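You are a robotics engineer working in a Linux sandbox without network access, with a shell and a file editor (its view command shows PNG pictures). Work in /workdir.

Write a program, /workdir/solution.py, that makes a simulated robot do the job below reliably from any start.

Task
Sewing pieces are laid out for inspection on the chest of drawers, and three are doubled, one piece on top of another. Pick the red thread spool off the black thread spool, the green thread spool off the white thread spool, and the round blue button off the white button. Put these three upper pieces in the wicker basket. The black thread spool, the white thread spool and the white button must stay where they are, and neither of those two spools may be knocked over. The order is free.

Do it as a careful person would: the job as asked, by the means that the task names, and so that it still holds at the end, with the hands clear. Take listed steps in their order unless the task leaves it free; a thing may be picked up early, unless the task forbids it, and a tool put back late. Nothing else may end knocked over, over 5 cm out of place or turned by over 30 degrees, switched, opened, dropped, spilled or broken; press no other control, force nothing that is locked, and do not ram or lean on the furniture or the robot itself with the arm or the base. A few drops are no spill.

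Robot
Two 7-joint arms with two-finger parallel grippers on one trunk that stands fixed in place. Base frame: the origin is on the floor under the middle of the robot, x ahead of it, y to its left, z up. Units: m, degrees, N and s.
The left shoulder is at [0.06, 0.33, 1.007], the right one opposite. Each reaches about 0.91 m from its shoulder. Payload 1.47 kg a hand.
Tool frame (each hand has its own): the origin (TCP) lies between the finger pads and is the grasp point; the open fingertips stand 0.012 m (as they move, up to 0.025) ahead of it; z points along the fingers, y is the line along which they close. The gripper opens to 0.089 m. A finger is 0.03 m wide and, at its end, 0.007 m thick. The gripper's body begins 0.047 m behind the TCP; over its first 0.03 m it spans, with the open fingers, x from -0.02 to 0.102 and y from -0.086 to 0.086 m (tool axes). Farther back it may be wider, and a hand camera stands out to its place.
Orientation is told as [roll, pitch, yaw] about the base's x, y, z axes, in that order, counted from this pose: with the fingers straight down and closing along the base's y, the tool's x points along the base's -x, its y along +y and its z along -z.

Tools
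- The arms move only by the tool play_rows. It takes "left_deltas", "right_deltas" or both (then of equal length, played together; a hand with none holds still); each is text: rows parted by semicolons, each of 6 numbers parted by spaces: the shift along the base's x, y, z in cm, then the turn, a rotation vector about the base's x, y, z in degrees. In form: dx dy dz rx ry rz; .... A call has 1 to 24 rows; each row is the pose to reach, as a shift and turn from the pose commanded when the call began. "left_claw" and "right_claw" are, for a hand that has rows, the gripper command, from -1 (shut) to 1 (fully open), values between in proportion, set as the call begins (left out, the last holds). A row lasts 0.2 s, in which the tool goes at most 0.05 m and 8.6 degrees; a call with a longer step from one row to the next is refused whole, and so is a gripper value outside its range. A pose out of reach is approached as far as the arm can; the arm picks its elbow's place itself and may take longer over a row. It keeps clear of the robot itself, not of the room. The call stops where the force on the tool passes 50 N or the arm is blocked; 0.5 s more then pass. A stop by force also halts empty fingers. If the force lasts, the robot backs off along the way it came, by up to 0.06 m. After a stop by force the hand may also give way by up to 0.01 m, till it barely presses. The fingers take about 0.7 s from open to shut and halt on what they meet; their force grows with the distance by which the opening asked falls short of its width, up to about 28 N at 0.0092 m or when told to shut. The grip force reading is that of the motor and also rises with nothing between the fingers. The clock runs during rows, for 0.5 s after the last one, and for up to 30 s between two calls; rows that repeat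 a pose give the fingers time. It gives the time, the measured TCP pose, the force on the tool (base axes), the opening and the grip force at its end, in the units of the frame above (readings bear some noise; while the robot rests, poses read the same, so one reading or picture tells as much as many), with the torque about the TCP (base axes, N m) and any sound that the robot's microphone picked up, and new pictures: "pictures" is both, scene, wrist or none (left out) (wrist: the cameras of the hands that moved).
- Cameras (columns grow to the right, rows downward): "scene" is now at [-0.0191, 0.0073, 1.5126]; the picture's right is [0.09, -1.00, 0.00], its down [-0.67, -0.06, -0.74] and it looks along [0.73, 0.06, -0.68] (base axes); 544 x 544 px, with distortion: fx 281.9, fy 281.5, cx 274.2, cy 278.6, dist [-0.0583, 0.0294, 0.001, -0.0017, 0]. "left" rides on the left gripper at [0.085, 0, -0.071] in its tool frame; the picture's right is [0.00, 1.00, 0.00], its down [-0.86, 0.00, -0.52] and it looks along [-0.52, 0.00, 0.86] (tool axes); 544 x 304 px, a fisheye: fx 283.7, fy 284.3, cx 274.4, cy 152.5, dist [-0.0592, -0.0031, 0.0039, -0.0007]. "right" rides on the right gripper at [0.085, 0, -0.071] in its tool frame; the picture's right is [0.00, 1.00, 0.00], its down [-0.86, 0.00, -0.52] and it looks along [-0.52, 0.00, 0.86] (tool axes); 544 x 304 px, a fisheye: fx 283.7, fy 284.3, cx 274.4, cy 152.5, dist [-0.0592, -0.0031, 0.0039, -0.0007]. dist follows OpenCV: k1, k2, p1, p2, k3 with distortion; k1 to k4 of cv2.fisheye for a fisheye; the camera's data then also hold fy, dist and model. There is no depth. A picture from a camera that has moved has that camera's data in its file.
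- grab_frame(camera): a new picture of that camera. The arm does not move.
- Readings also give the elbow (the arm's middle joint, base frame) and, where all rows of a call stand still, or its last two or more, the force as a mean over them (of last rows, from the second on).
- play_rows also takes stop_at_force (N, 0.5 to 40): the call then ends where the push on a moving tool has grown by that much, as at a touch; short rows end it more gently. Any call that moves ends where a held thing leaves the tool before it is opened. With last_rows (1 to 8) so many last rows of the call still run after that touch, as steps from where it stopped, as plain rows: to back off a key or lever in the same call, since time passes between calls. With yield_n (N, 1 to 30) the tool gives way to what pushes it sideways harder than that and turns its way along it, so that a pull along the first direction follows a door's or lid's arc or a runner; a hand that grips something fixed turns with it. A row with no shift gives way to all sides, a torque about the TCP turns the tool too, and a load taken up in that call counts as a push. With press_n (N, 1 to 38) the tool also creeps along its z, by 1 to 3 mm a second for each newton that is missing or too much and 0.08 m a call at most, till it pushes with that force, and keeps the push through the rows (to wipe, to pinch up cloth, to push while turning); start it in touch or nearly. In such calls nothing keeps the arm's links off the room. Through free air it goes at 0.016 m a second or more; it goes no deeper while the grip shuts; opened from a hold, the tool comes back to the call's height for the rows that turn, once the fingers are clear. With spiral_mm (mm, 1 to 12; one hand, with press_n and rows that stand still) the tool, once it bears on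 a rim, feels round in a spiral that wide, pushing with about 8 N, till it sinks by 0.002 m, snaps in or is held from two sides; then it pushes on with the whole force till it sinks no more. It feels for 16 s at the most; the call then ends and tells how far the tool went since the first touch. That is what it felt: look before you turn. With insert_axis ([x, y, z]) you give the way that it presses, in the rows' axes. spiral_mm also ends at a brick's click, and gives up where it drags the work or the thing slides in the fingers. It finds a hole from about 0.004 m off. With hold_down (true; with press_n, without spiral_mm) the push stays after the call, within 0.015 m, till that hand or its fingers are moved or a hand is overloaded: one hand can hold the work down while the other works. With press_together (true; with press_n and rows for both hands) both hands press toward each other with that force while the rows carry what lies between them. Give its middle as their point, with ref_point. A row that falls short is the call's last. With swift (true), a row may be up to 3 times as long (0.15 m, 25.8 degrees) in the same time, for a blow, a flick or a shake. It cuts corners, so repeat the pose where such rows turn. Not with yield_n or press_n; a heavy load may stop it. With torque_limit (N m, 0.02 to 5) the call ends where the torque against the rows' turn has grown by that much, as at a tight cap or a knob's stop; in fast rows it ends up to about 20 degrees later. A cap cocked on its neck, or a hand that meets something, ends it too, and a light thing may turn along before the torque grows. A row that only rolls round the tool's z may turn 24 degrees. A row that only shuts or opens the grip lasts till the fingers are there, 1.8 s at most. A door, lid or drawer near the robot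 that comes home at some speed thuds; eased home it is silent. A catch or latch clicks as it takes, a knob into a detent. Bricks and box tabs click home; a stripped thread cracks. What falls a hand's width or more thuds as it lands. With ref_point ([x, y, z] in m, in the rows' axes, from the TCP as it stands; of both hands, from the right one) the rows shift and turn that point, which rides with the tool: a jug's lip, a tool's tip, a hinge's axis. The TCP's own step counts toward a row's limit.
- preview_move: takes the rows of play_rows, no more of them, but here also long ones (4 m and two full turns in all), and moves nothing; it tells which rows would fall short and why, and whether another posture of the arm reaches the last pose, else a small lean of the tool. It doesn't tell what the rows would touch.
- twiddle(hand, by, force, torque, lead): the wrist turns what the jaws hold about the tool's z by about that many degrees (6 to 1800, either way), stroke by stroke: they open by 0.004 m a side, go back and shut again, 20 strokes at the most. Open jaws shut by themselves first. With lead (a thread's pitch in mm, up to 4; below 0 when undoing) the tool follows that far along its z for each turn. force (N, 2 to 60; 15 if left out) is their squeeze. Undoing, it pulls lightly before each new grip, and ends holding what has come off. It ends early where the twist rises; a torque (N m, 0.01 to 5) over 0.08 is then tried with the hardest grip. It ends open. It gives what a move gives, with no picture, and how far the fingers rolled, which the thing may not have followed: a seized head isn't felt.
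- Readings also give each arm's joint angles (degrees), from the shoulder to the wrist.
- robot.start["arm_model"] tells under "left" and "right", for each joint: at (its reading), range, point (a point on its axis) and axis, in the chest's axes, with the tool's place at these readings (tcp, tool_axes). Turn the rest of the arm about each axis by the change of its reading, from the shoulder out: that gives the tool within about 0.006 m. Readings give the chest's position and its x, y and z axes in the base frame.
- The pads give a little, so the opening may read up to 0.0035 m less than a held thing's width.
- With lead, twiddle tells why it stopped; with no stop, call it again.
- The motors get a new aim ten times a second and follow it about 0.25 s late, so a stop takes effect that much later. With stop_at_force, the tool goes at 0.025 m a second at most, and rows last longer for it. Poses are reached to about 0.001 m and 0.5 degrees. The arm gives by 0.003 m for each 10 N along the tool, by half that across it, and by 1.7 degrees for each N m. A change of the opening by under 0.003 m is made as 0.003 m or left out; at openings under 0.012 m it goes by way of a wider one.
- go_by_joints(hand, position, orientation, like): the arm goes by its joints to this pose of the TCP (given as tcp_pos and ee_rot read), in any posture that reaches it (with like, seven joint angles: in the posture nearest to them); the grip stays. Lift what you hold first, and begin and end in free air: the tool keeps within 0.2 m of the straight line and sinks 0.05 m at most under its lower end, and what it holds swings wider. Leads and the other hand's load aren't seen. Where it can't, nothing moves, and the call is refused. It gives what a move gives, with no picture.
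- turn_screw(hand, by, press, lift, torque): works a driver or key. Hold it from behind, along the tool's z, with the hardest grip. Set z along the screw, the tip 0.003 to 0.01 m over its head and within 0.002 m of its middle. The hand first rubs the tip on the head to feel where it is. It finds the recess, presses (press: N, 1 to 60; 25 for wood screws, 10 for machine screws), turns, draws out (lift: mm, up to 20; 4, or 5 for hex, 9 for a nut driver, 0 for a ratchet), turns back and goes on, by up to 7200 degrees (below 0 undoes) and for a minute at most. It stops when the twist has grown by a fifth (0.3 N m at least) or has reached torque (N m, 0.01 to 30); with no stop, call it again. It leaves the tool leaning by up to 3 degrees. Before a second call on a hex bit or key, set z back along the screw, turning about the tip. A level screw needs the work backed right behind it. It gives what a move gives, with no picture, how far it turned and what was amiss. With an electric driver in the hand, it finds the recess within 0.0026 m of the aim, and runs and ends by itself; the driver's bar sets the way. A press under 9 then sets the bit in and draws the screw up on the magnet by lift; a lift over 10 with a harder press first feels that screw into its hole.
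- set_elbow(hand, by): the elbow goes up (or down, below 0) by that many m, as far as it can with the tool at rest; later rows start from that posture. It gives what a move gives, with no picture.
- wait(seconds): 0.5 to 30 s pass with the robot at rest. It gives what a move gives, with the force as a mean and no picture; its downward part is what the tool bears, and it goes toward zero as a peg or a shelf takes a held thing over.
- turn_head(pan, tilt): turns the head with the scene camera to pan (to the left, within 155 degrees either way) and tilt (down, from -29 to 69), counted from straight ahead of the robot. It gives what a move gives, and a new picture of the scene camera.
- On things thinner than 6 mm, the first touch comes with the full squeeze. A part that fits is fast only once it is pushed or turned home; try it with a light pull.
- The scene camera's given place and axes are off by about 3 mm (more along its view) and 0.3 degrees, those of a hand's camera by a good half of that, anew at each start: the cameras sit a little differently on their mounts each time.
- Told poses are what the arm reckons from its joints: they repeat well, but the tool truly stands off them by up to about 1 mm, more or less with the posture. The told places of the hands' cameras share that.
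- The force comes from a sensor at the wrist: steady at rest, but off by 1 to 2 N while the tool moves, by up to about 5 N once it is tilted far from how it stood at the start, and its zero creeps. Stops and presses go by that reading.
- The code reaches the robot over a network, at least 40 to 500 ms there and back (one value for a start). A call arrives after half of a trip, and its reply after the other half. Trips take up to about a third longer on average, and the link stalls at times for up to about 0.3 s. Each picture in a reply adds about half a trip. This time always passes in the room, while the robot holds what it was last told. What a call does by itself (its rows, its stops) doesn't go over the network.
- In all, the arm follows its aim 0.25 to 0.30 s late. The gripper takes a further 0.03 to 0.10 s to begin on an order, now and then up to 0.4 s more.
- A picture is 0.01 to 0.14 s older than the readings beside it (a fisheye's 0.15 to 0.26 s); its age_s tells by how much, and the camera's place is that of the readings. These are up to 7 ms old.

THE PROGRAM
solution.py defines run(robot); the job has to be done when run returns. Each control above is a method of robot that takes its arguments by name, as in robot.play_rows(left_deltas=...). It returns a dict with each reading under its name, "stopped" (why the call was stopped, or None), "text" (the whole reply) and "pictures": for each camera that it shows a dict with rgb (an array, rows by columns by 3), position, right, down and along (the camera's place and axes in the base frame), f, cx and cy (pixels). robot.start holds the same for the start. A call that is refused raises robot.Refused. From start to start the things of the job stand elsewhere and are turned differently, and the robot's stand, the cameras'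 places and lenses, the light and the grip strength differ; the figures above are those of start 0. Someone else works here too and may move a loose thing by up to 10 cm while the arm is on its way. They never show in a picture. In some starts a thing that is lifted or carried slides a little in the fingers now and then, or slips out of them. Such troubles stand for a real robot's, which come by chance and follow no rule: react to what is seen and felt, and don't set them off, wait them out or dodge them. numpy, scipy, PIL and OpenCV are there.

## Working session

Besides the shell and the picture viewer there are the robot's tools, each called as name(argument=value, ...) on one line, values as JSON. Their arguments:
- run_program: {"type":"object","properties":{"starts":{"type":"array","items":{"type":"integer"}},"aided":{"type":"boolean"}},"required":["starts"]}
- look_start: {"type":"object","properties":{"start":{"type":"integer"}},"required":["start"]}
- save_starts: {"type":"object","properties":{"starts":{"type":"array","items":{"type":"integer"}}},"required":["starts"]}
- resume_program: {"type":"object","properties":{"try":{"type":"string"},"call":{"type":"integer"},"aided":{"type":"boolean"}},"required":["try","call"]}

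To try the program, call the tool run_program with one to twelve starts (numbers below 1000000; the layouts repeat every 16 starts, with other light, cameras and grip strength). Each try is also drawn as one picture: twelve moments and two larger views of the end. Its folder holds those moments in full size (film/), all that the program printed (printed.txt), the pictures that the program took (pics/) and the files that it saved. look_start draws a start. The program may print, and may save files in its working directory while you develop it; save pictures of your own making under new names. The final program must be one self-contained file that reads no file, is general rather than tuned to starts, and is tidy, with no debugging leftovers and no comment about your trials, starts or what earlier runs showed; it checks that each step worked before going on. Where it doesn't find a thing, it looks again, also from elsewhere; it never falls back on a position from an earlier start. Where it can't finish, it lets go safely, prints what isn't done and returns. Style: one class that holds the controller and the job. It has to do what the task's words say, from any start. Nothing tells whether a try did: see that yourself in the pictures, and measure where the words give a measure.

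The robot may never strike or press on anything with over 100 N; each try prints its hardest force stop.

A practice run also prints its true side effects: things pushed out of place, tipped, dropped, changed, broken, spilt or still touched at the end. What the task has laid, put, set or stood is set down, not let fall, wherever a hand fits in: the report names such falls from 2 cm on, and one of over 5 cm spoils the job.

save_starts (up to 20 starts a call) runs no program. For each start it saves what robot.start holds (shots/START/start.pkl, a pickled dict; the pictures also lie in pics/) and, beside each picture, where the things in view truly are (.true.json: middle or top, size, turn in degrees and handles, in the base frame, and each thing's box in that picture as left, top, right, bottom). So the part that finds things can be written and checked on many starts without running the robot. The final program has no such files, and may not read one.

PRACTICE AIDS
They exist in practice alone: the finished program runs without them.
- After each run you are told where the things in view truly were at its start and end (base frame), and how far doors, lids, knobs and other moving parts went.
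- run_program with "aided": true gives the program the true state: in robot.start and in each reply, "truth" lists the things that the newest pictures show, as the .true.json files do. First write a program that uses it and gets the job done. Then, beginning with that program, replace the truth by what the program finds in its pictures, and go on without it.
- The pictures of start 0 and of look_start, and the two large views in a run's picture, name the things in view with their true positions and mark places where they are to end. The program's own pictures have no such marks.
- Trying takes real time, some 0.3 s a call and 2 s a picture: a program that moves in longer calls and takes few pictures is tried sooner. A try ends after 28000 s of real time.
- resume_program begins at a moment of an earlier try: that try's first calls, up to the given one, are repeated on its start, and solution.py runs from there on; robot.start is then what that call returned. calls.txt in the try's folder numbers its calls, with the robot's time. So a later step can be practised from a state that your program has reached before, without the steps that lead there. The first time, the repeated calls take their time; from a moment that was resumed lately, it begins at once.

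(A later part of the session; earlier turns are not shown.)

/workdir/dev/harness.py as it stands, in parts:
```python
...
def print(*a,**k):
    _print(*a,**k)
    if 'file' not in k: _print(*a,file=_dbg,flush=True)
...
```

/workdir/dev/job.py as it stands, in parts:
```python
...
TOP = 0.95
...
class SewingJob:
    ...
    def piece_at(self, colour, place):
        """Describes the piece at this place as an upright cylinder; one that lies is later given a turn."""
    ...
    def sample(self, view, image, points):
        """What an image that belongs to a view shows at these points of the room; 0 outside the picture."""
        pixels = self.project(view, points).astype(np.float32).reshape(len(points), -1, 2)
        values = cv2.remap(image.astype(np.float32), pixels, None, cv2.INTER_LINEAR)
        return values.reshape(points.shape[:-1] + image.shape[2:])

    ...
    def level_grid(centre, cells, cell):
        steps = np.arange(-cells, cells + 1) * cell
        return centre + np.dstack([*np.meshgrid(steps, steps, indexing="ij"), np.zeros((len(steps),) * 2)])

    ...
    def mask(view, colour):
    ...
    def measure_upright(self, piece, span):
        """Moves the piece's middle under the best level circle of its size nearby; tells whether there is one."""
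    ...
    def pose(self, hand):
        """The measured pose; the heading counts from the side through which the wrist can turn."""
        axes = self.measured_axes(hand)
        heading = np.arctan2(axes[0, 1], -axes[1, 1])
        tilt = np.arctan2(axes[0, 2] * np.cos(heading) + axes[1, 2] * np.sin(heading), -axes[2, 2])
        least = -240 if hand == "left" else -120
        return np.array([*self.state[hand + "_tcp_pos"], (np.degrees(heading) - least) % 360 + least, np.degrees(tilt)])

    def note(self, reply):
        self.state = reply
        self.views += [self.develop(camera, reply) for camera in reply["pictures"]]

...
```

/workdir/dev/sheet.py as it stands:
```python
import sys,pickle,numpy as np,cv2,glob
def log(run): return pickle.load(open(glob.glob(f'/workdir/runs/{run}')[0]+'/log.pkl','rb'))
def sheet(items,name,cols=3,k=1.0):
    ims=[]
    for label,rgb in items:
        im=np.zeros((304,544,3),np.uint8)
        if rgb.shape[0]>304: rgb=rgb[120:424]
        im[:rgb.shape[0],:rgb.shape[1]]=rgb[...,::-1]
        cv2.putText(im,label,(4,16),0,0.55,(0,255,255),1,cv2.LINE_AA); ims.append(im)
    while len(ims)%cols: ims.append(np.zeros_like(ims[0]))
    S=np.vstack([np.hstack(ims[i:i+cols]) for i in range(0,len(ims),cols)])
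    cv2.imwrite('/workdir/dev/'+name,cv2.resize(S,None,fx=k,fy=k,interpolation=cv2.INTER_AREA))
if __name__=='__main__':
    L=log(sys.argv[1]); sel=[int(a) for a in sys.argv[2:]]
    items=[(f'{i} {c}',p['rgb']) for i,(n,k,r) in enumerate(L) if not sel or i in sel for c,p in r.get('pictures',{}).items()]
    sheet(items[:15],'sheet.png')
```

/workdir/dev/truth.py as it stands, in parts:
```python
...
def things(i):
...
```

run_program(starts=[2,1,0], aided=true)

```text
start 2: the program ran to its end; ended at 155 s after 94 calls; force stops 1, the hardest at 50 N; side effects: button is still touched; picture: runs/009_start2/film.png
truly, at the start (base frame, m): button middle [0.57, -0.013, 0.955], turned 180.0 degrees; peg basket middle [0.657, 0.157, 0.99], turned 169.0 degrees; thread spool middle [0.69, 0.007, 1.014], turned 180.0 degrees; thread spool middle [0.69, -0.093, 1.014], turned 180.0 degrees; thread spool middle [0.69, 0.007, 0.971], turned 180.0 degrees; thread spool middle [0.69, -0.093, 0.971], turned 180.0 degrees; broken half button middle [0.592, -0.106, 0.952], turned -150.0 degrees; sprung jaw of the clothes peg middle [0.615, 0.118, 0.963], turned to -0.0 degrees (shut 0.0, open 16.0); sprung jaw of the clothes peg middle [0.614, 0.135, 0.963], turned to -0.0 degrees (shut 0.0, open 16.0); clothes peg middle [0.61, 0.125, 0.963], turned -11.0 degrees; clothes peg middle [0.61, 0.143, 0.963], turned -8.0 degrees
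truly, at the end (base frame, m): button middle [0.575, -0.009, 0.955], turned 175.0 degrees; peg basket middle [0.657, 0.157, 0.99], turned 169.0 degrees; thread spool middle [0.69, 0.007, 1.014], turned 180.0 degrees; thread spool middle [0.69, -0.093, 1.014], turned 180.0 degrees; thread spool middle [0.69, 0.007, 0.971], turned 180.0 degrees; thread spool middle [0.69, -0.093, 0.971], turned 180.0 degrees; button middle [0.574, -0.011, 0.952], turned 179.0 degrees; broken half button middle [0.592, -0.106, 0.952], turned -150.0 degrees; clothes peg middle [0.6, 0.104, 0.963], turned 170.0 degrees; sprung jaw of the clothes peg middle [0.596, 0.111, 0.963], turned to -0.0 degrees (shut 0.0, open 16.0); sprung jaw of the clothes peg middle [0.615, 0.118, 0.963], turned to -0.0 degrees (shut 0.0, open 16.0); clothes peg middle [0.61, 0.125, 0.963], turned -11.0 degrees; sprung jaw of the clothes peg middle [0.69, 0.086, 0.963], turned to -0.0 degrees (shut 0.0, open 16.0); sprung jaw of the clothes peg middle [0.614, 0.135, 0.963], turned to -0.0 degrees (shut 0.0, open 16.0); clothes peg middle [0.685, 0.094, 0.963], turned -8.0 degrees; clothes peg middle [0.61, 0.143, 0.963], turned -8.0 degrees
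truly, parts that move: sprung jaw of the clothes peg turns from 0 (shut) to 16 (open) degrees: -0 at the start, -0 to -0 on the way, -0 at the end; sprung jaw of the clothes peg turns from 0 (shut) to 16 (open) degrees: -0 at the start, -0 to -0 on the way, -0 at the end; roll of the lint roller turns from 0 (shut) to 360 (open) degrees: -0 at the start, -0 to -0 on the way, -0 at the end; sprung jaw of the clothes peg turns from 0 (shut) to 16 (open) degrees: -0 at the start, -0 to -0 on the way, -0 at the end; sprung jaw of the clothes peg turns from 0 (shut) to 16 (open) degrees: -0 at the start, -0 to -0 on the way, -0 at the end; sprung jaw of the clothes peg turns from 0 (shut) to 16 (open) degrees: -0 at the start, -0 to -0 on the way, -0 at the end; sprung jaw of the clothes peg turns from 0 (shut) to 16 (open) degrees: -0 at the start, -0 to -0 on the way, -0 at the end; sprung jaw of the clothes peg turns from 0 (shut) to 16 (open) degrees: -0 at the start, -0 to -0 on the way, -0 at the end
tilt 4.0 touch [-0.7 -0.8 -0.7] aim [ 0.5749 -0.0131  0.9552] [[0.57, -0.013, 0.955], [0.57, -0.013, 0.952]]
d -0.6 real -0.58 w 0.022 f 28.0 dz +0.2 Fz 0.6 -> 0.022 [0.967, 0.952] [0.571, -0.012]
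d -0.9 real -1.48 w 0.022 f 28.3 dz +0.5 Fz 0.9 -> 0.022 [0.968, 0.952] [0.57, -0.011]
d -1.2 real -0.78 w 0.0216 f 27.7 dz +0.1 Fz -0.2 -> 0.0216 [0.966, 0.952] [0.572, -0.011]
d -1.5 real -1.58 w 0.0216 f 27.8 dz +0.4 Fz 2.1 -> 0.0216 [0.967, 0.952] [0.572, -0.012]
d -1.8 real -1.88 w 0.0216 f 28.4 dz +0.7 Fz 1.5 -> 0.0216 [0.966, 0.952] [0.571, -0.012]
d -2.1 real -2.08 w 0.0216 f 28.0 dz +1.1 Fz 2.4 -> 0.0216 [0.966, 0.952] [0.571, -0.011]
d -2.4 real -2.18 w 0.0216 f 27.6 dz +1.5 Fz 2.4 -> 0.0216 [0.966, 0.952] [0.571, -0.011]
d -0.3 real +0.22 w 0.0216 f 27.6 dz +0.1 Fz -0.1 -> 0.0216 [0.966, 0.952] [0.57, -0.01]
d +0.0 real +0.22 w 0.0211 f 27.4 dz +0.2 Fz -0.3 -> 0.0211 [0.966, 0.952] [0.57, -0.01]
d +0.3 real +0.42 w 0.0211 f 27.6 dz +0.0 Fz -0.4 -> 0.0211 [0.967, 0.952] [0.569, -0.01]
d +0.6 real +0.52 w 0.0103 f 0.1 dz +2.7 Fz 1.7 LOST [[0.575, -0.007, 0.956], [0.574, -0.009, 0.952]]

start 1: the program ran to its end; ended at 176 s after 105 calls; force stops 0; side effects: none; picture: runs/009_start1/film.png
truly, at the start (base frame, m): button middle [0.57, -0.052, 0.955], turned 180.0 degrees; peg basket middle [0.761, 0.138, 0.99], turned 80.0 degrees; thread spool middle [0.69, -0.032, 1.014], turned 180.0 degrees; thread spool middle [0.69, -0.132, 1.014], turned 180.0 degrees; thread spool middle [0.69, -0.032, 0.971], turned 180.0 degrees; thread spool middle [0.69, -0.132, 0.971], turned 180.0 degrees; broken half button middle [0.592, -0.145, 0.952], turned -150.0 degrees
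truly, at the end (base frame, m): button middle [0.569, -0.052, 0.955], turned 172.0 degrees; peg basket middle [0.761, 0.138, 0.99], turned 80.0 degrees; thread spool middle [0.69, -0.032, 1.014], turned 180.0 degrees; thread spool middle [0.69, -0.132, 1.014], turned 180.0 degrees; thread spool middle [0.69, -0.032, 0.971], turned 180.0 degrees; thread spool middle [0.69, -0.132, 0.971], turned 180.0 degrees; button middle [0.571, -0.053, 0.952], turned 177.0 degrees; broken half button middle [0.592, -0.145, 0.952], turned -150.0 degrees; sprung jaw of the clothes peg middle [0.691, 0.103, 0.963], turned to -0.0 degrees (shut 0.0, open 16.0); sprung jaw of the clothes peg middle [0.706, 0.092, 0.963], turned to -0.0 degrees (shut 0.0, open 16.0); clothes peg middle [0.699, 0.108, 0.963], turned -97.0 degrees; clothes peg middle [0.714, 0.097, 0.963], turned -99.0 degrees; top chest drawer middle [0.646, -0.15, 0.81], slid to 0.0 (shut 0.0, open 0.343); button middle [0.69, -0.224, 0.952], turned -80.0 degrees; sprung jaw of the clothes peg middle [0.723, 0.092, 0.963], turned to -0.0 degrees (shut 0.0, open 16.0); clothes peg middle [0.731, 0.097, 0.963], turned -101.0 degrees
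truly, parts that move: roll of the lint roller turns from 0 (shut) to 360 (open) degrees: -0 at the start, -0 to -0 on the way, -0 at the end; sprung jaw of the clothes peg turns from 0 (shut) to 16 (open) degrees: -0 at the start, -0 to -0 on the way, -0 at the end; sprung jaw of the clothes peg turns from 0 (shut) to 16 (open) degrees: -0 at the start, -0 to -0 on the way, -0 at the end; sprung jaw of the clothes peg turns from 0 (shut) to 16 (open) degrees: -0 at the start, -0 to -0 on the way, -0 at the end; sprung jaw of the clothes peg turns from 0 (shut) to 16 (open) degrees: -0 at the start, -0 to -0 on the way, -0 at the end; sprung jaw of the clothes peg turns from 0 (shut) to 16 (open) degrees: -0 at the start, -0 to -0 on the way, -0 at the end; sprung jaw of the clothes peg turns from 0 (shut) to 16 (open) degrees: -0 at the start, -0 to -0 on the way, -0 at the end; top chest drawer slides from 0 (shut) to 343 (open) mm: 0 at the start, 0 to 0 on the way, 0 at the end
tilt 8.0 touch [0.1 0.1 0.2] aim [ 0.5723 -0.0547  0.9552] [[0.57, -0.052, 0.955], [0.57, -0.052, 0.952]]
d -0.6 real -0.28 w 0.022 f 23.6 dz +0.3 Fz 0.5 -> 0.022 [0.966, 0.952] [0.57, -0.053]
d -0.9 real -0.98 w 0.022 f 23.7 dz -0.2 Fz 0.2 -> 0.022 [0.968, 0.952] [0.57, -0.052]
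d -1.2 real -1.18 w 0.022 f 24.4 dz +0.0 Fz 0.3 -> 0.022 [0.968, 0.952] [0.569, -0.052]
d -1.5 real -1.38 w 0.022 f 23.4 dz +0.3 Fz 0.9 -> 0.022 [0.966, 0.952] [0.569, -0.052]
d -1.8 real -3.08 w 0.022 f 24.4 dz +0.5 Fz 0.7 -> 0.022 [0.968, 0.964] [0.57, -0.053]
d -2.1 real -2.08 w 0.022 f 23.3 dz +0.0 Fz 0.3 -> 0.022 [0.968, 0.964] [0.569, -0.052]
d -2.4 real -2.28 w 0.022 f 24.4 dz +0.8 Fz 1.9 -> 0.022 [0.966, 0.952] [0.569, -0.051]
d -0.3 real -0.18 w 0.022 f 24.1 dz -0.2 Fz -0.1 -> 0.022 [0.968, 0.952] [0.568, -0.052]
d +0.0 real +0.12 w 0.0216 f 24.2 dz +0.2 Fz 0.5 -> 0.0216 [0.966, 0.952] [0.568, -0.051]
d +0.3 real +0.42 w 0.0216 f 23.6 dz +0.0 Fz 0.5 -> 0.0216 [0.967, 0.952] [0.568, -0.052]
d +0.6 real +1.02 w 0.0216 f 23.2 dz +0.0 Fz 0.3 -> 0.0216 [0.966, 0.952] [0.568, -0.051]
d +0.9 real -0.28 w 0.0216 f 23.7 dz +0.1 Fz 0.4 -> 0.0216 [0.968, 0.952] [0.568, -0.052]
d +1.2 real +1.22 w 0.0216 f 22.6 dz +0.0 Fz 0.5 -> 0.0216 [0.967, 0.952] [0.569, -0.052]

start 0: the program ran to its end; ended at 195 s after 113 calls; force stops 0; side effects: none; picture: runs/009_start0/film.png
truly, at the start (base frame, m): button middle [0.537, -0.15, 0.955], turned 180.0 degrees; peg basket middle [0.641, 0.134, 0.99], turned -94.0 degrees; thread spool middle [0.657, -0.13, 1.014], turned 180.0 degrees; thread spool middle [0.657, -0.23, 1.014], turned 180.0 degrees; thread spool middle [0.657, -0.13, 0.971], turned 180.0 degrees; thread spool middle [0.657, -0.23, 0.971], turned 180.0 degrees; clothes peg middle [0.626, 0.09, 0.963], turned 89.0 degrees; sprung jaw of the clothes peg middle [0.631, 0.169, 0.963], turned to -0.0 degrees (shut 0.0, open 16.0); sprung jaw of the clothes peg middle [0.633, 0.096, 0.963], turned to -0.0 degrees (shut 0.0, open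 16.0); broken half button middle [0.559, -0.243, 0.952], turned -150.0 degrees; clothes peg middle [0.638, 0.174, 0.963], turned -94.0 degrees; clothes peg middle [0.644, 0.091, 0.963], turned 85.0 degrees; sprung jaw of the clothes peg middle [0.651, 0.096, 0.963], turned to -0.0 degrees (shut 0.0, open 16.0); clothes peg middle [0.649, 0.174, 0.963], turned 87.0 degrees; sprung jaw of the clothes peg middle [0.656, 0.179, 0.963], turned to -0.0 degrees (shut 0.0, open 16.0); clothes peg middle [0.661, 0.088, 0.963], turned 89.0 degrees
truly, at the end (base frame, m): button middle [0.535, -0.149, 0.955], turned -174.0 degrees; peg basket middle [0.641, 0.134, 0.99], turned -94.0 degrees; thread spool middle [0.657, -0.13, 1.014], turned 180.0 degrees; thread spool middle [0.657, -0.23, 1.014], turned 180.0 degrees; thread spool middle [0.657, -0.13, 0.971], turned 180.0 degrees; thread spool middle [0.657, -0.23, 0.971], turned 180.0 degrees; button middle [0.538, -0.151, 0.952], turned 179.0 degrees; broken half button middle [0.559, -0.243, 0.952], turned -150.0 degrees; top chest drawer middle [0.646, -0.15, 0.81], slid to 0.0 (shut 0.0, open 0.343); button middle [0.657, -0.322, 0.952], turned -80.0 degrees; sprung jaw of the clothes peg middle [0.592, 0.082, 0.963], turned to -0.0 degrees (shut 0.0, open 16.0); clothes peg middle [0.599, 0.088, 0.963], turned -93.0 degrees; button middle [0.662, -0.352, 0.952], turned -130.0 degrees; lint roller middle [0.577, -0.429, 0.976], turned -80.0 degrees; clothes peg middle [0.626, 0.09, 0.963], turned 89.0 degrees; sprung jaw of the clothes peg middle [0.633, 0.096, 0.963], turned to -0.0 degrees (shut 0.0, open 16.0)
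truly, parts that move: sprung jaw of the clothes peg turns from 0 (shut) to 16 (open) degrees: -0 at the start, -0 to -0 on the way, -0 at the end; sprung jaw of the clothes peg turns from 0 (shut) to 16 (open) degrees: -0 at the start, -0 to -0 on the way, -0 at the end; sprung jaw of the clothes peg turns from 0 (shut) to 16 (open) degrees: -0 at the start, -0 to -0 on the way, -0 at the end; sprung jaw of the clothes peg turns from 0 (shut) to 16 (open) degrees: -0 at the start, -0 to -0 on the way, -0 at the end; roll of the lint roller turns from 0 (shut) to 360 (open) degrees: -0 at the start, -0 to -0 on the way, -0 at the end; sprung jaw of the clothes peg turns from 0 (shut) to 16 (open) degrees: -0 at the start, -0 to -0 on the way, -0 at the end; sprung jaw of the clothes peg turns from 0 (shut) to 16 (open) degrees: -0 at the start, -0 to -0 on the way, -0 at the end; sprung jaw of the clothes peg turns from 0 (shut) to 16 (open) degrees: -0 at the start, -0 to -0 on the way, -0 at the end
tilt 12.0 touch [-0.  -0.4  0.2] aim [ 0.5391 -0.153   0.9552] [[0.537, -0.15, 0.955], [0.537, -0.15, 0.952]]
d -0.6 real -0.58 w 0.0221 f 27.4 dz -0.1 Fz 0.1 -> 0.0221 [0.967, 0.952] [0.537, -0.15]
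d -0.9 real -0.58 w 0.0216 f 28.4 dz +0.0 Fz 0.2 -> 0.0216 [0.967, 0.952] [0.537, -0.15]
d -1.2 real -1.28 w 0.0216 f 28.2 dz +0.4 Fz 1.7 -> 0.0216 [0.966, 0.952] [0.537, -0.151]
d -1.5 real -1.58 w 0.0216 f 27.9 dz +0.4 Fz 2.2 -> 0.0216 [0.967, 0.952] [0.536, -0.15]
d -1.8 real -1.68 w 0.0216 f 27.4 dz +1.0 Fz 2.1 -> 0.0216 [0.966, 0.952] [0.536, -0.15]
d -2.1 real -2.08 w 0.0216 f 27.9 dz +1.0 Fz 3.2 -> 0.0216 [0.965, 0.952] [0.535, -0.149]
d -2.4 real -1.78 w 0.0216 f 27.8 dz +0.5 Fz 5.5 -> 0.0216 [0.963, 0.952] [0.536, -0.148]
d -0.3 real -0.48 w 0.0216 f 28.0 dz +0.4 Fz 0.2 -> 0.0216 [0.967, 0.952] [0.536, -0.149]
d +0.0 real -0.28 w 0.0216 f 27.6 dz +0.0 Fz 0.1 -> 0.0216 [0.968, 0.952] [0.536, -0.148]
d +0.3 real +0.82 w 0.0216 f 28.0 dz -1.2 Fz 0.2 -> 0.0216 [0.969, 0.952] [0.536, -0.149]
d +0.6 real -0.18 w 0.0212 f 27.5 dz +0.1 Fz 0.1 -> 0.0212 [0.968, 0.952] [0.536, -0.149]
d +0.9 real +1.12 w 0.0212 f 27.2 dz -0.1 Fz 0.1 -> 0.0212 [0.967, 0.952] [0.535, -0.149]
d +1.2 real +1.32 w 0.0212 f 27.7 dz +0.0 Fz 0.3 -> 0.0212 [0.967, 0.952] [0.536, -0.148]
```

```bash
cd /workdir/dev && cat > t5.py <<'E'
import job,glob,numpy as np,cv2,truth,os,sys
from job import *
from sheet import log
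job.dbg=lambda *a:None
np.set_printoptions(suppress=True,linewidth=200,precision=1)
class R: pass
crops=[]
for run in sorted(glob.glob('/workdir/runs/00[78]_*')):
    run=os.path.basename(run); L=log(run); st=int(run.split('start')[1]); T=truth.things(st%16)
    r=R(); r.start=L[0][2]; j=SewingJob(r); j.note(L[3][2]); tru=np.array([*T['blue'][:2],TOP+0.00525])
    out=[]
    for i in range(4,8):
        rep=L[i][2]
        if 'left' not in rep['pictures'] or 'left_tcp_pos' not in rep: continue
        j.note(rep); v=[v for v in j.views if v['camera']=='left'][-1]; j.views=[v]
        p=j.pose('left'); h=np.radians(p[3]); Rm=np.array([[np.cos(h),np.sin(h)],[-np.sin(h),np.cos(h)]])
        pc=j.piece_at('blue',tru); j.measure_upright(pc,0.01); e1=Rm@(pc['middle']-tru)[:2]*1000
        g=j.level_grid(tru,50,0.0004); m=j.sample(v,j.mask(v,'blue'),g)>0.5
        hull=cv2.convexHull(cv2.findNonZero(m.astype(np.uint8))); mm=cv2.fillConvexPoly(np.zeros(m.shape,np.uint8),hull,1)>0
        e2=Rm@(g[mm].mean(0)-tru)[:2]*1000
        out.append(f"{e1} {e2} r {np.sqrt(mm.sum()/np.pi)*0.4:.1f}")
        crops.append(cv2.resize(np.uint8(np.clip(j.sample(v,v['rgb'],g)*1.5,0,255))[::-1,::-1,::-1],None,fx=2,fy=2))
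    print(run,f"tilt {p[4]:.0f}",' | '.join(out))
while len(crops)%8: crops.append(crops[0]*0)
cv2.imwrite('sheet.png',np.vstack([np.hstack(crops[i:i+8]) for i in range(0,len(crops),8)]))
# command vs measured
for run in ['008_start0','008_start1','008_start4']:
    L=log(run); cmd=None; s=[]
    for i,(n,k,r) in enumerate(L[:16]):
        if 'left_tcp_pos' not in r: continue
        m=np.array(r['left_tcp_pos'])
        if cmd is None: cmd=m
        if 'left_deltas' in k: cmd=cmd+np.array(k['left_deltas'].split(';')[-1].split()[:3],float)/100
        if r.get('stopped'): cmd=m
        s.append(f"{i}:{cmd[2]:.4f}/{(m-cmd)*1000}")
    print(run,' '.join(s[3:]))
E
python3 t5.py
```

```text
007_start0 tilt 12 [ 1.1 -0.4] [1.2 0.1] r 10.6 | [ 3.5 -0.7] [ 0.4 -0.8] r 10.1
007_start1 tilt 8 [ 0.7 -0.1] [0.8 0.3] r 10.6 | [ 3.5 -0.5] [ 0.4 -0.6] r 10.1
007_start2 tilt 4 [1.2 2.6] [0.9 3.1] r 10.6 | [1.6 2.9] [0.5 4.1] r 9.9
007_start4 tilt 16 [-0.6  0.8] [-0.9  1. ] r 10.6 | [0.8 0.6] [-1.4  1. ] r 10.0
008_start0 tilt 12 [ 1.1 -0.4] [1.2 0. ] r 10.6 | [ 3.5 -0.7] [ 0.3 -0.8] r 10.3
008_start1 tilt 8 [1.1 0.2] [1.4 0.5] r 10.6 | [ 3.5 -0.5] [ 0.3 -0.6] r 10.1
008_start2 tilt 4 [0.4 2.1] [0.3 2.3] r 10.6 | [1.9 2.5] [0.  4.1] r 9.7
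008_start3 tilt 12 [ 1.1 -1.1] [ 0.4 -1. ] r 10.6 | [ 2.5 -1.8] [-0.5 -1.6] r 10.3
008_start4 tilt 16 [-1.3  0.9] [-1.3  1.3] r 10.6 | [0.5 1. ] [-1.7  1. ] r 10.3
008_start5 tilt 4 [1.3 1.6] [1.6 1.8] r 10.2 | [ 1.4 -0.2] [-0.6  1.6] r 9.1
008_start0 3:1.2197/[ 0.1  0.5 -0.1] 4:1.0881/[ 0.  -0.2  0.1] 6:1.0038/[ 0.2  0.6 -0. ] 7:0.9872/[ 0.3  0.7 -0.3] 8:0.9771/[0. 0. 0.] 9:0.9790/[ 0.3 -0.1 -0.2] 10:0.9790/[ 0.3  0.  -0.2] 11:0.9942/[ 0.1 -0.1 -0.2] 12:1.0882/[-0.3  0.2 -0.2] 13:1.0882/[ 0.4 -0.2 -0.5] 14:1.0078/[ 0.4  0.1 -0.4] 15:0.9954/[0. 0. 0.]
008_start1 3:1.2201/[0.3 0.2 0.2] 4:1.0878/[0.2 0.3 0.3] 6:1.0039/[ 0.4  0.2 -0.1] 7:0.9866/[ 0.4 -0.1 -0.2] 8:0.9766/[0. 0. 0.] 9:0.9796/[0.6 0.6 0.1] 10:0.9796/[ 0.4  0.3 -0.4] 11:0.9946/[0.7 0.1 0.2] 12:1.0878/[-0.   0.7 -0.4] 13:1.0884/[ 0.1  0.4 -0.1] 14:1.0092/[ 0.3 -0.2 -0.2] 15:0.9966/[0. 0. 0.]
008_start4 3:1.2205/[-0.6  0.  -0.4] 4:1.0884/[-0.8 -0.2  0.4] 6:1.0033/[-0.4 -0.1 -0.4] 7:0.9881/[0.2 0.1 0.2] 8:0.9783/[0. 0. 0.] 9:0.9795/[-1.   0.5 -0.5] 10:0.9799/[-0.7  0.2  0.5] 11:0.9790/[-0.5  0.1  0. ] 12:0.9790/[-0.4  0.4  0.3] 13:0.9934/[-0.8  0.7 -0.1] 14:1.0881/[-0.5  0.  -0.1] 15:1.0881/[-0.6  0.3  0.1]
```

View /workdir/dev/sheet.png

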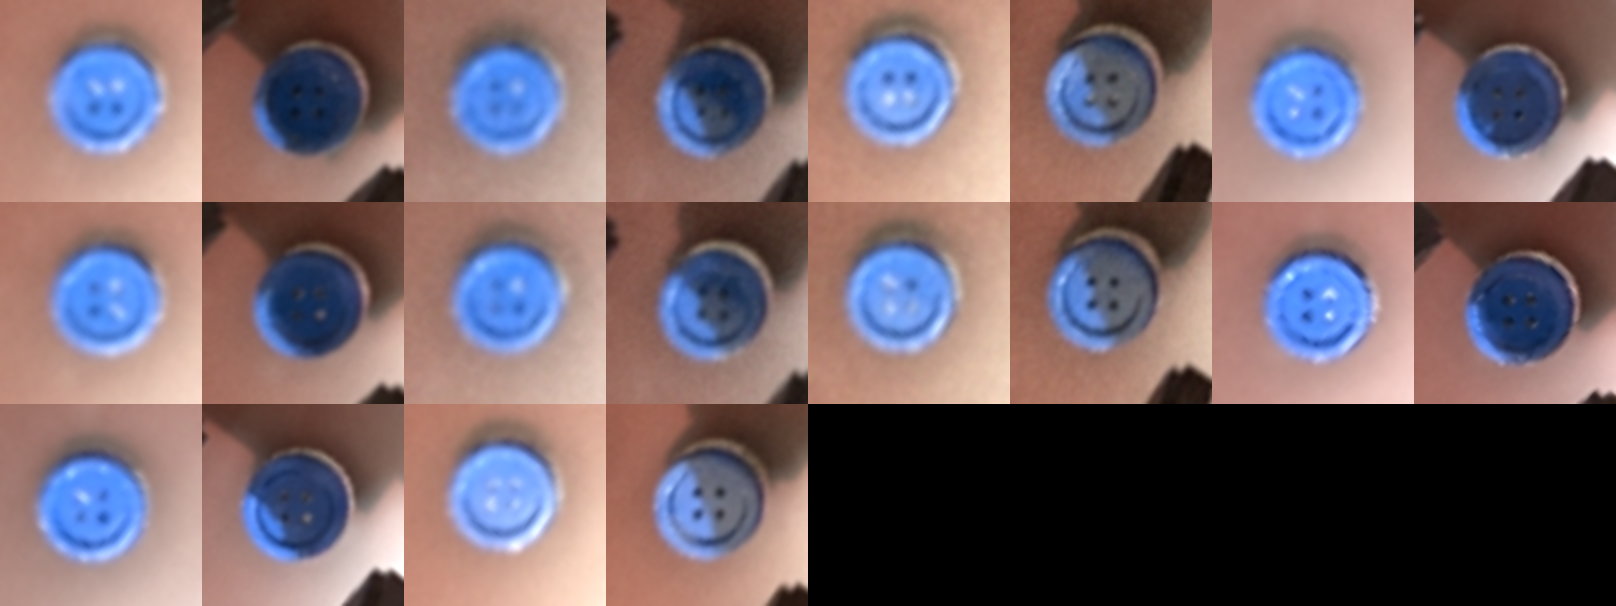

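```bash
cd /workdir && for s in 0 1 3 4 5; do echo "start $s: $(python3 -c "import sys;sys.path.insert(0,'dev');import truth;print(truth.things($s)['basket'])")"; grep -E "basket |set down|touch|moved|confirmed" runs/008_start$s/debug.txt | sed 's/  */ /g' | tr '\n' ';' ; echo; done
```

```text
start 0: [  0.641   0.134 -94.   ]
 basket [ 0.6425 0.1354 86.7662] 0.07 0.055; basket [ 0.6428 0.1384 27.6672] 0.0032 0.123; basket [ 0.6428 0.1355 86.8351] 0.0289 0.414;basket not confirmed;touch -0.0001; basket [ 0.6414 0.1327 85.9275] 0.0311 0.078;set down 0.0001; basket [ 0.6424 0.1353 86.825 ] 0.0696 0.061; basket [ 0.6417 0.1448 86.7928] 0.005 0.073; basket [ 0.641 0.1355 88.0313] 0.035 0.176; basket [ 0.6417 0.1337 85.8851] 0.0247 0.103;set down 0.0005; basket [ 0.6424 0.1353 86.7391] 0.0672 0.093; basket [ 0.6409 0.1431 85.497 ] 0.0018 0.019; basket [ 0.6786 0.0821 -10.0436] 0.0127 1.592;basket not confirmed; basket [ 0.6413 0.1346 85.9902] 0.0238 0.147;set down 0.0003; basket [ 0.642 0.1341 85.2647] 0.0655 0.127;
start 1: [ 0.761  0.138 80.   ]
 basket [ 0.7624 0.1391 80.4225] 0.0543 0.06; basket [ 0.7623 0.1451 80.2123] 0.0084 0.167; basket [ 0.7649 0.1413 78.8633] 0.0316 0.173;touch 0.0001; basket [ 0.7611 0.1394 80.8327] 0.0234 0.108;set down -0.0005; basket [ 0.7625 0.1394 80.7015] 0.054 0.067; basket [ 0.7604 0.1405 79.9285] 0.016 0.08; basket [ 0.7622 0.1421 80.2421] 0.0265 0.09;set down -0.0005; basket [ 0.7626 0.1392 80.5742] 0.0522 0.104; basket [ 0.7637 0.1544 82.4414] 0.0042 0.215; basket [0.9398 0.1691 1.6868] 0.0053 1.778;basket not confirmed; basket [ 0.761 0.1369 80.3238] 0.0177 0.137;set down 0.0006; basket [ 0.7624 0.1392 80.4126] 0.0516 0.119;
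start 3: [7.08e-01 1.05e-01 1.48e+02]
 basket [ 0.7098 0.1028 148.8674] 0.0613 0.034; basket [ 0.7133 0.1111 -30.2521] 0.004 0.045; basket [ 0.7101 0.1028 148.8175] 0.0254 0.376;basket not confirmed;touch 0.0; basket [ 0.709 0.1039 146.5703] 0.0272 0.076;set down -0.0003; basket [ 0.7103 0.1029 148.9259] 0.0609 0.04; basket [ 0.7146 0.111 146.0443] 0.0077 0.071; basket [ 0.7128 0.1061 149.5603] 0.0226 0.39;basket not confirmed; basket [ 0.7109 0.1035 145.7184] 0.029 0.089;set down -0.0009; basket [ 0.7102 0.1029 148.8956] 0.0589 0.072; basket [ 0.7128 0.1105 144.7538] 0.0018 0.104; basket [ 1.4045 -0.2007 -0.1066] 0.0 2485863.812;basket not confirmed; basket [ 0.7091 0.105 146.439 ] 0.0224 0.114;set down -0.0002; basket [ 0.7104 0.1029 148.8423] 0.058 0.09;
start 4: [  0.583   0.148 -94.   ]
 basket [ 0.5833 0.1503 86.2491] 0.0801 0.038; basket [ 0.5832 0.154 85.1325] 0.0087 0.033; basket [ 0.5905 0.1525 85.1381] 0.0481 0.036;touch 0.0005; basket [ 0.5813 0.1492 86.3317] 0.0314 0.063;set down 0.0002; basket [ 0.5837 0.1503 86.2296] 0.0791 0.052; basket [ 0.5816 0.1538 86.1482] 0.0099 0.055; basket [ 0.5906 0.1525 85.0016] 0.0488 0.05; basket [ 0.5821 0.1501 85.7649] 0.0246 0.087;set down -0.001; basket [ 0.5835 0.1502 86.4947] 0.0763 0.096; basket [ 0.5817 0.1487 86.7164] 0.0315 0.083; basket [ 0.5824 0.1481 86.4309] 0.0323 0.075;set down 0.0005; basket [ 0.5832 0.1502 86.4228] 0.0728 0.143;
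start 5: [  0.689   0.171 150.   ]
 basket [ 0.6893 0.1726 150.5458] 0.0668 0.031; basket [ 0.6906 0.1823 154.7014] 0.0078 0.094; basket [ 0.686 0.1748 150.6001] 0.0393 0.067;touch -0.0001; basket [ 0.6883 0.1725 148.461 ] 0.0269 0.093;set down 0.0004; basket [ 0.6876 0.1729 150.0374] 0.0667 0.039; basket [ 0.6948 0.1816 -29.9669] 0.0121 0.082; basket [ 0.6897 0.1745 151.5423] 0.0361 0.048; basket [ 0.6901 0.173 149.195 ] 0.0222 0.103;set down -0.0003; basket [ 0.688 0.1723 150.701 ] 0.0646 0.067; basket [ 0.6929 0.1869 -27.1482] 0.0059 0.108; basket [ 0.6883 0.1734 151.7117] 0.0341 0.132; basket [ 0.6901 0.1718 -31.602 ] 0.0167 0.151;set down 0.0004; basket [ 0.6878 0.1735 150.4903] 0.0636 0.085;
```

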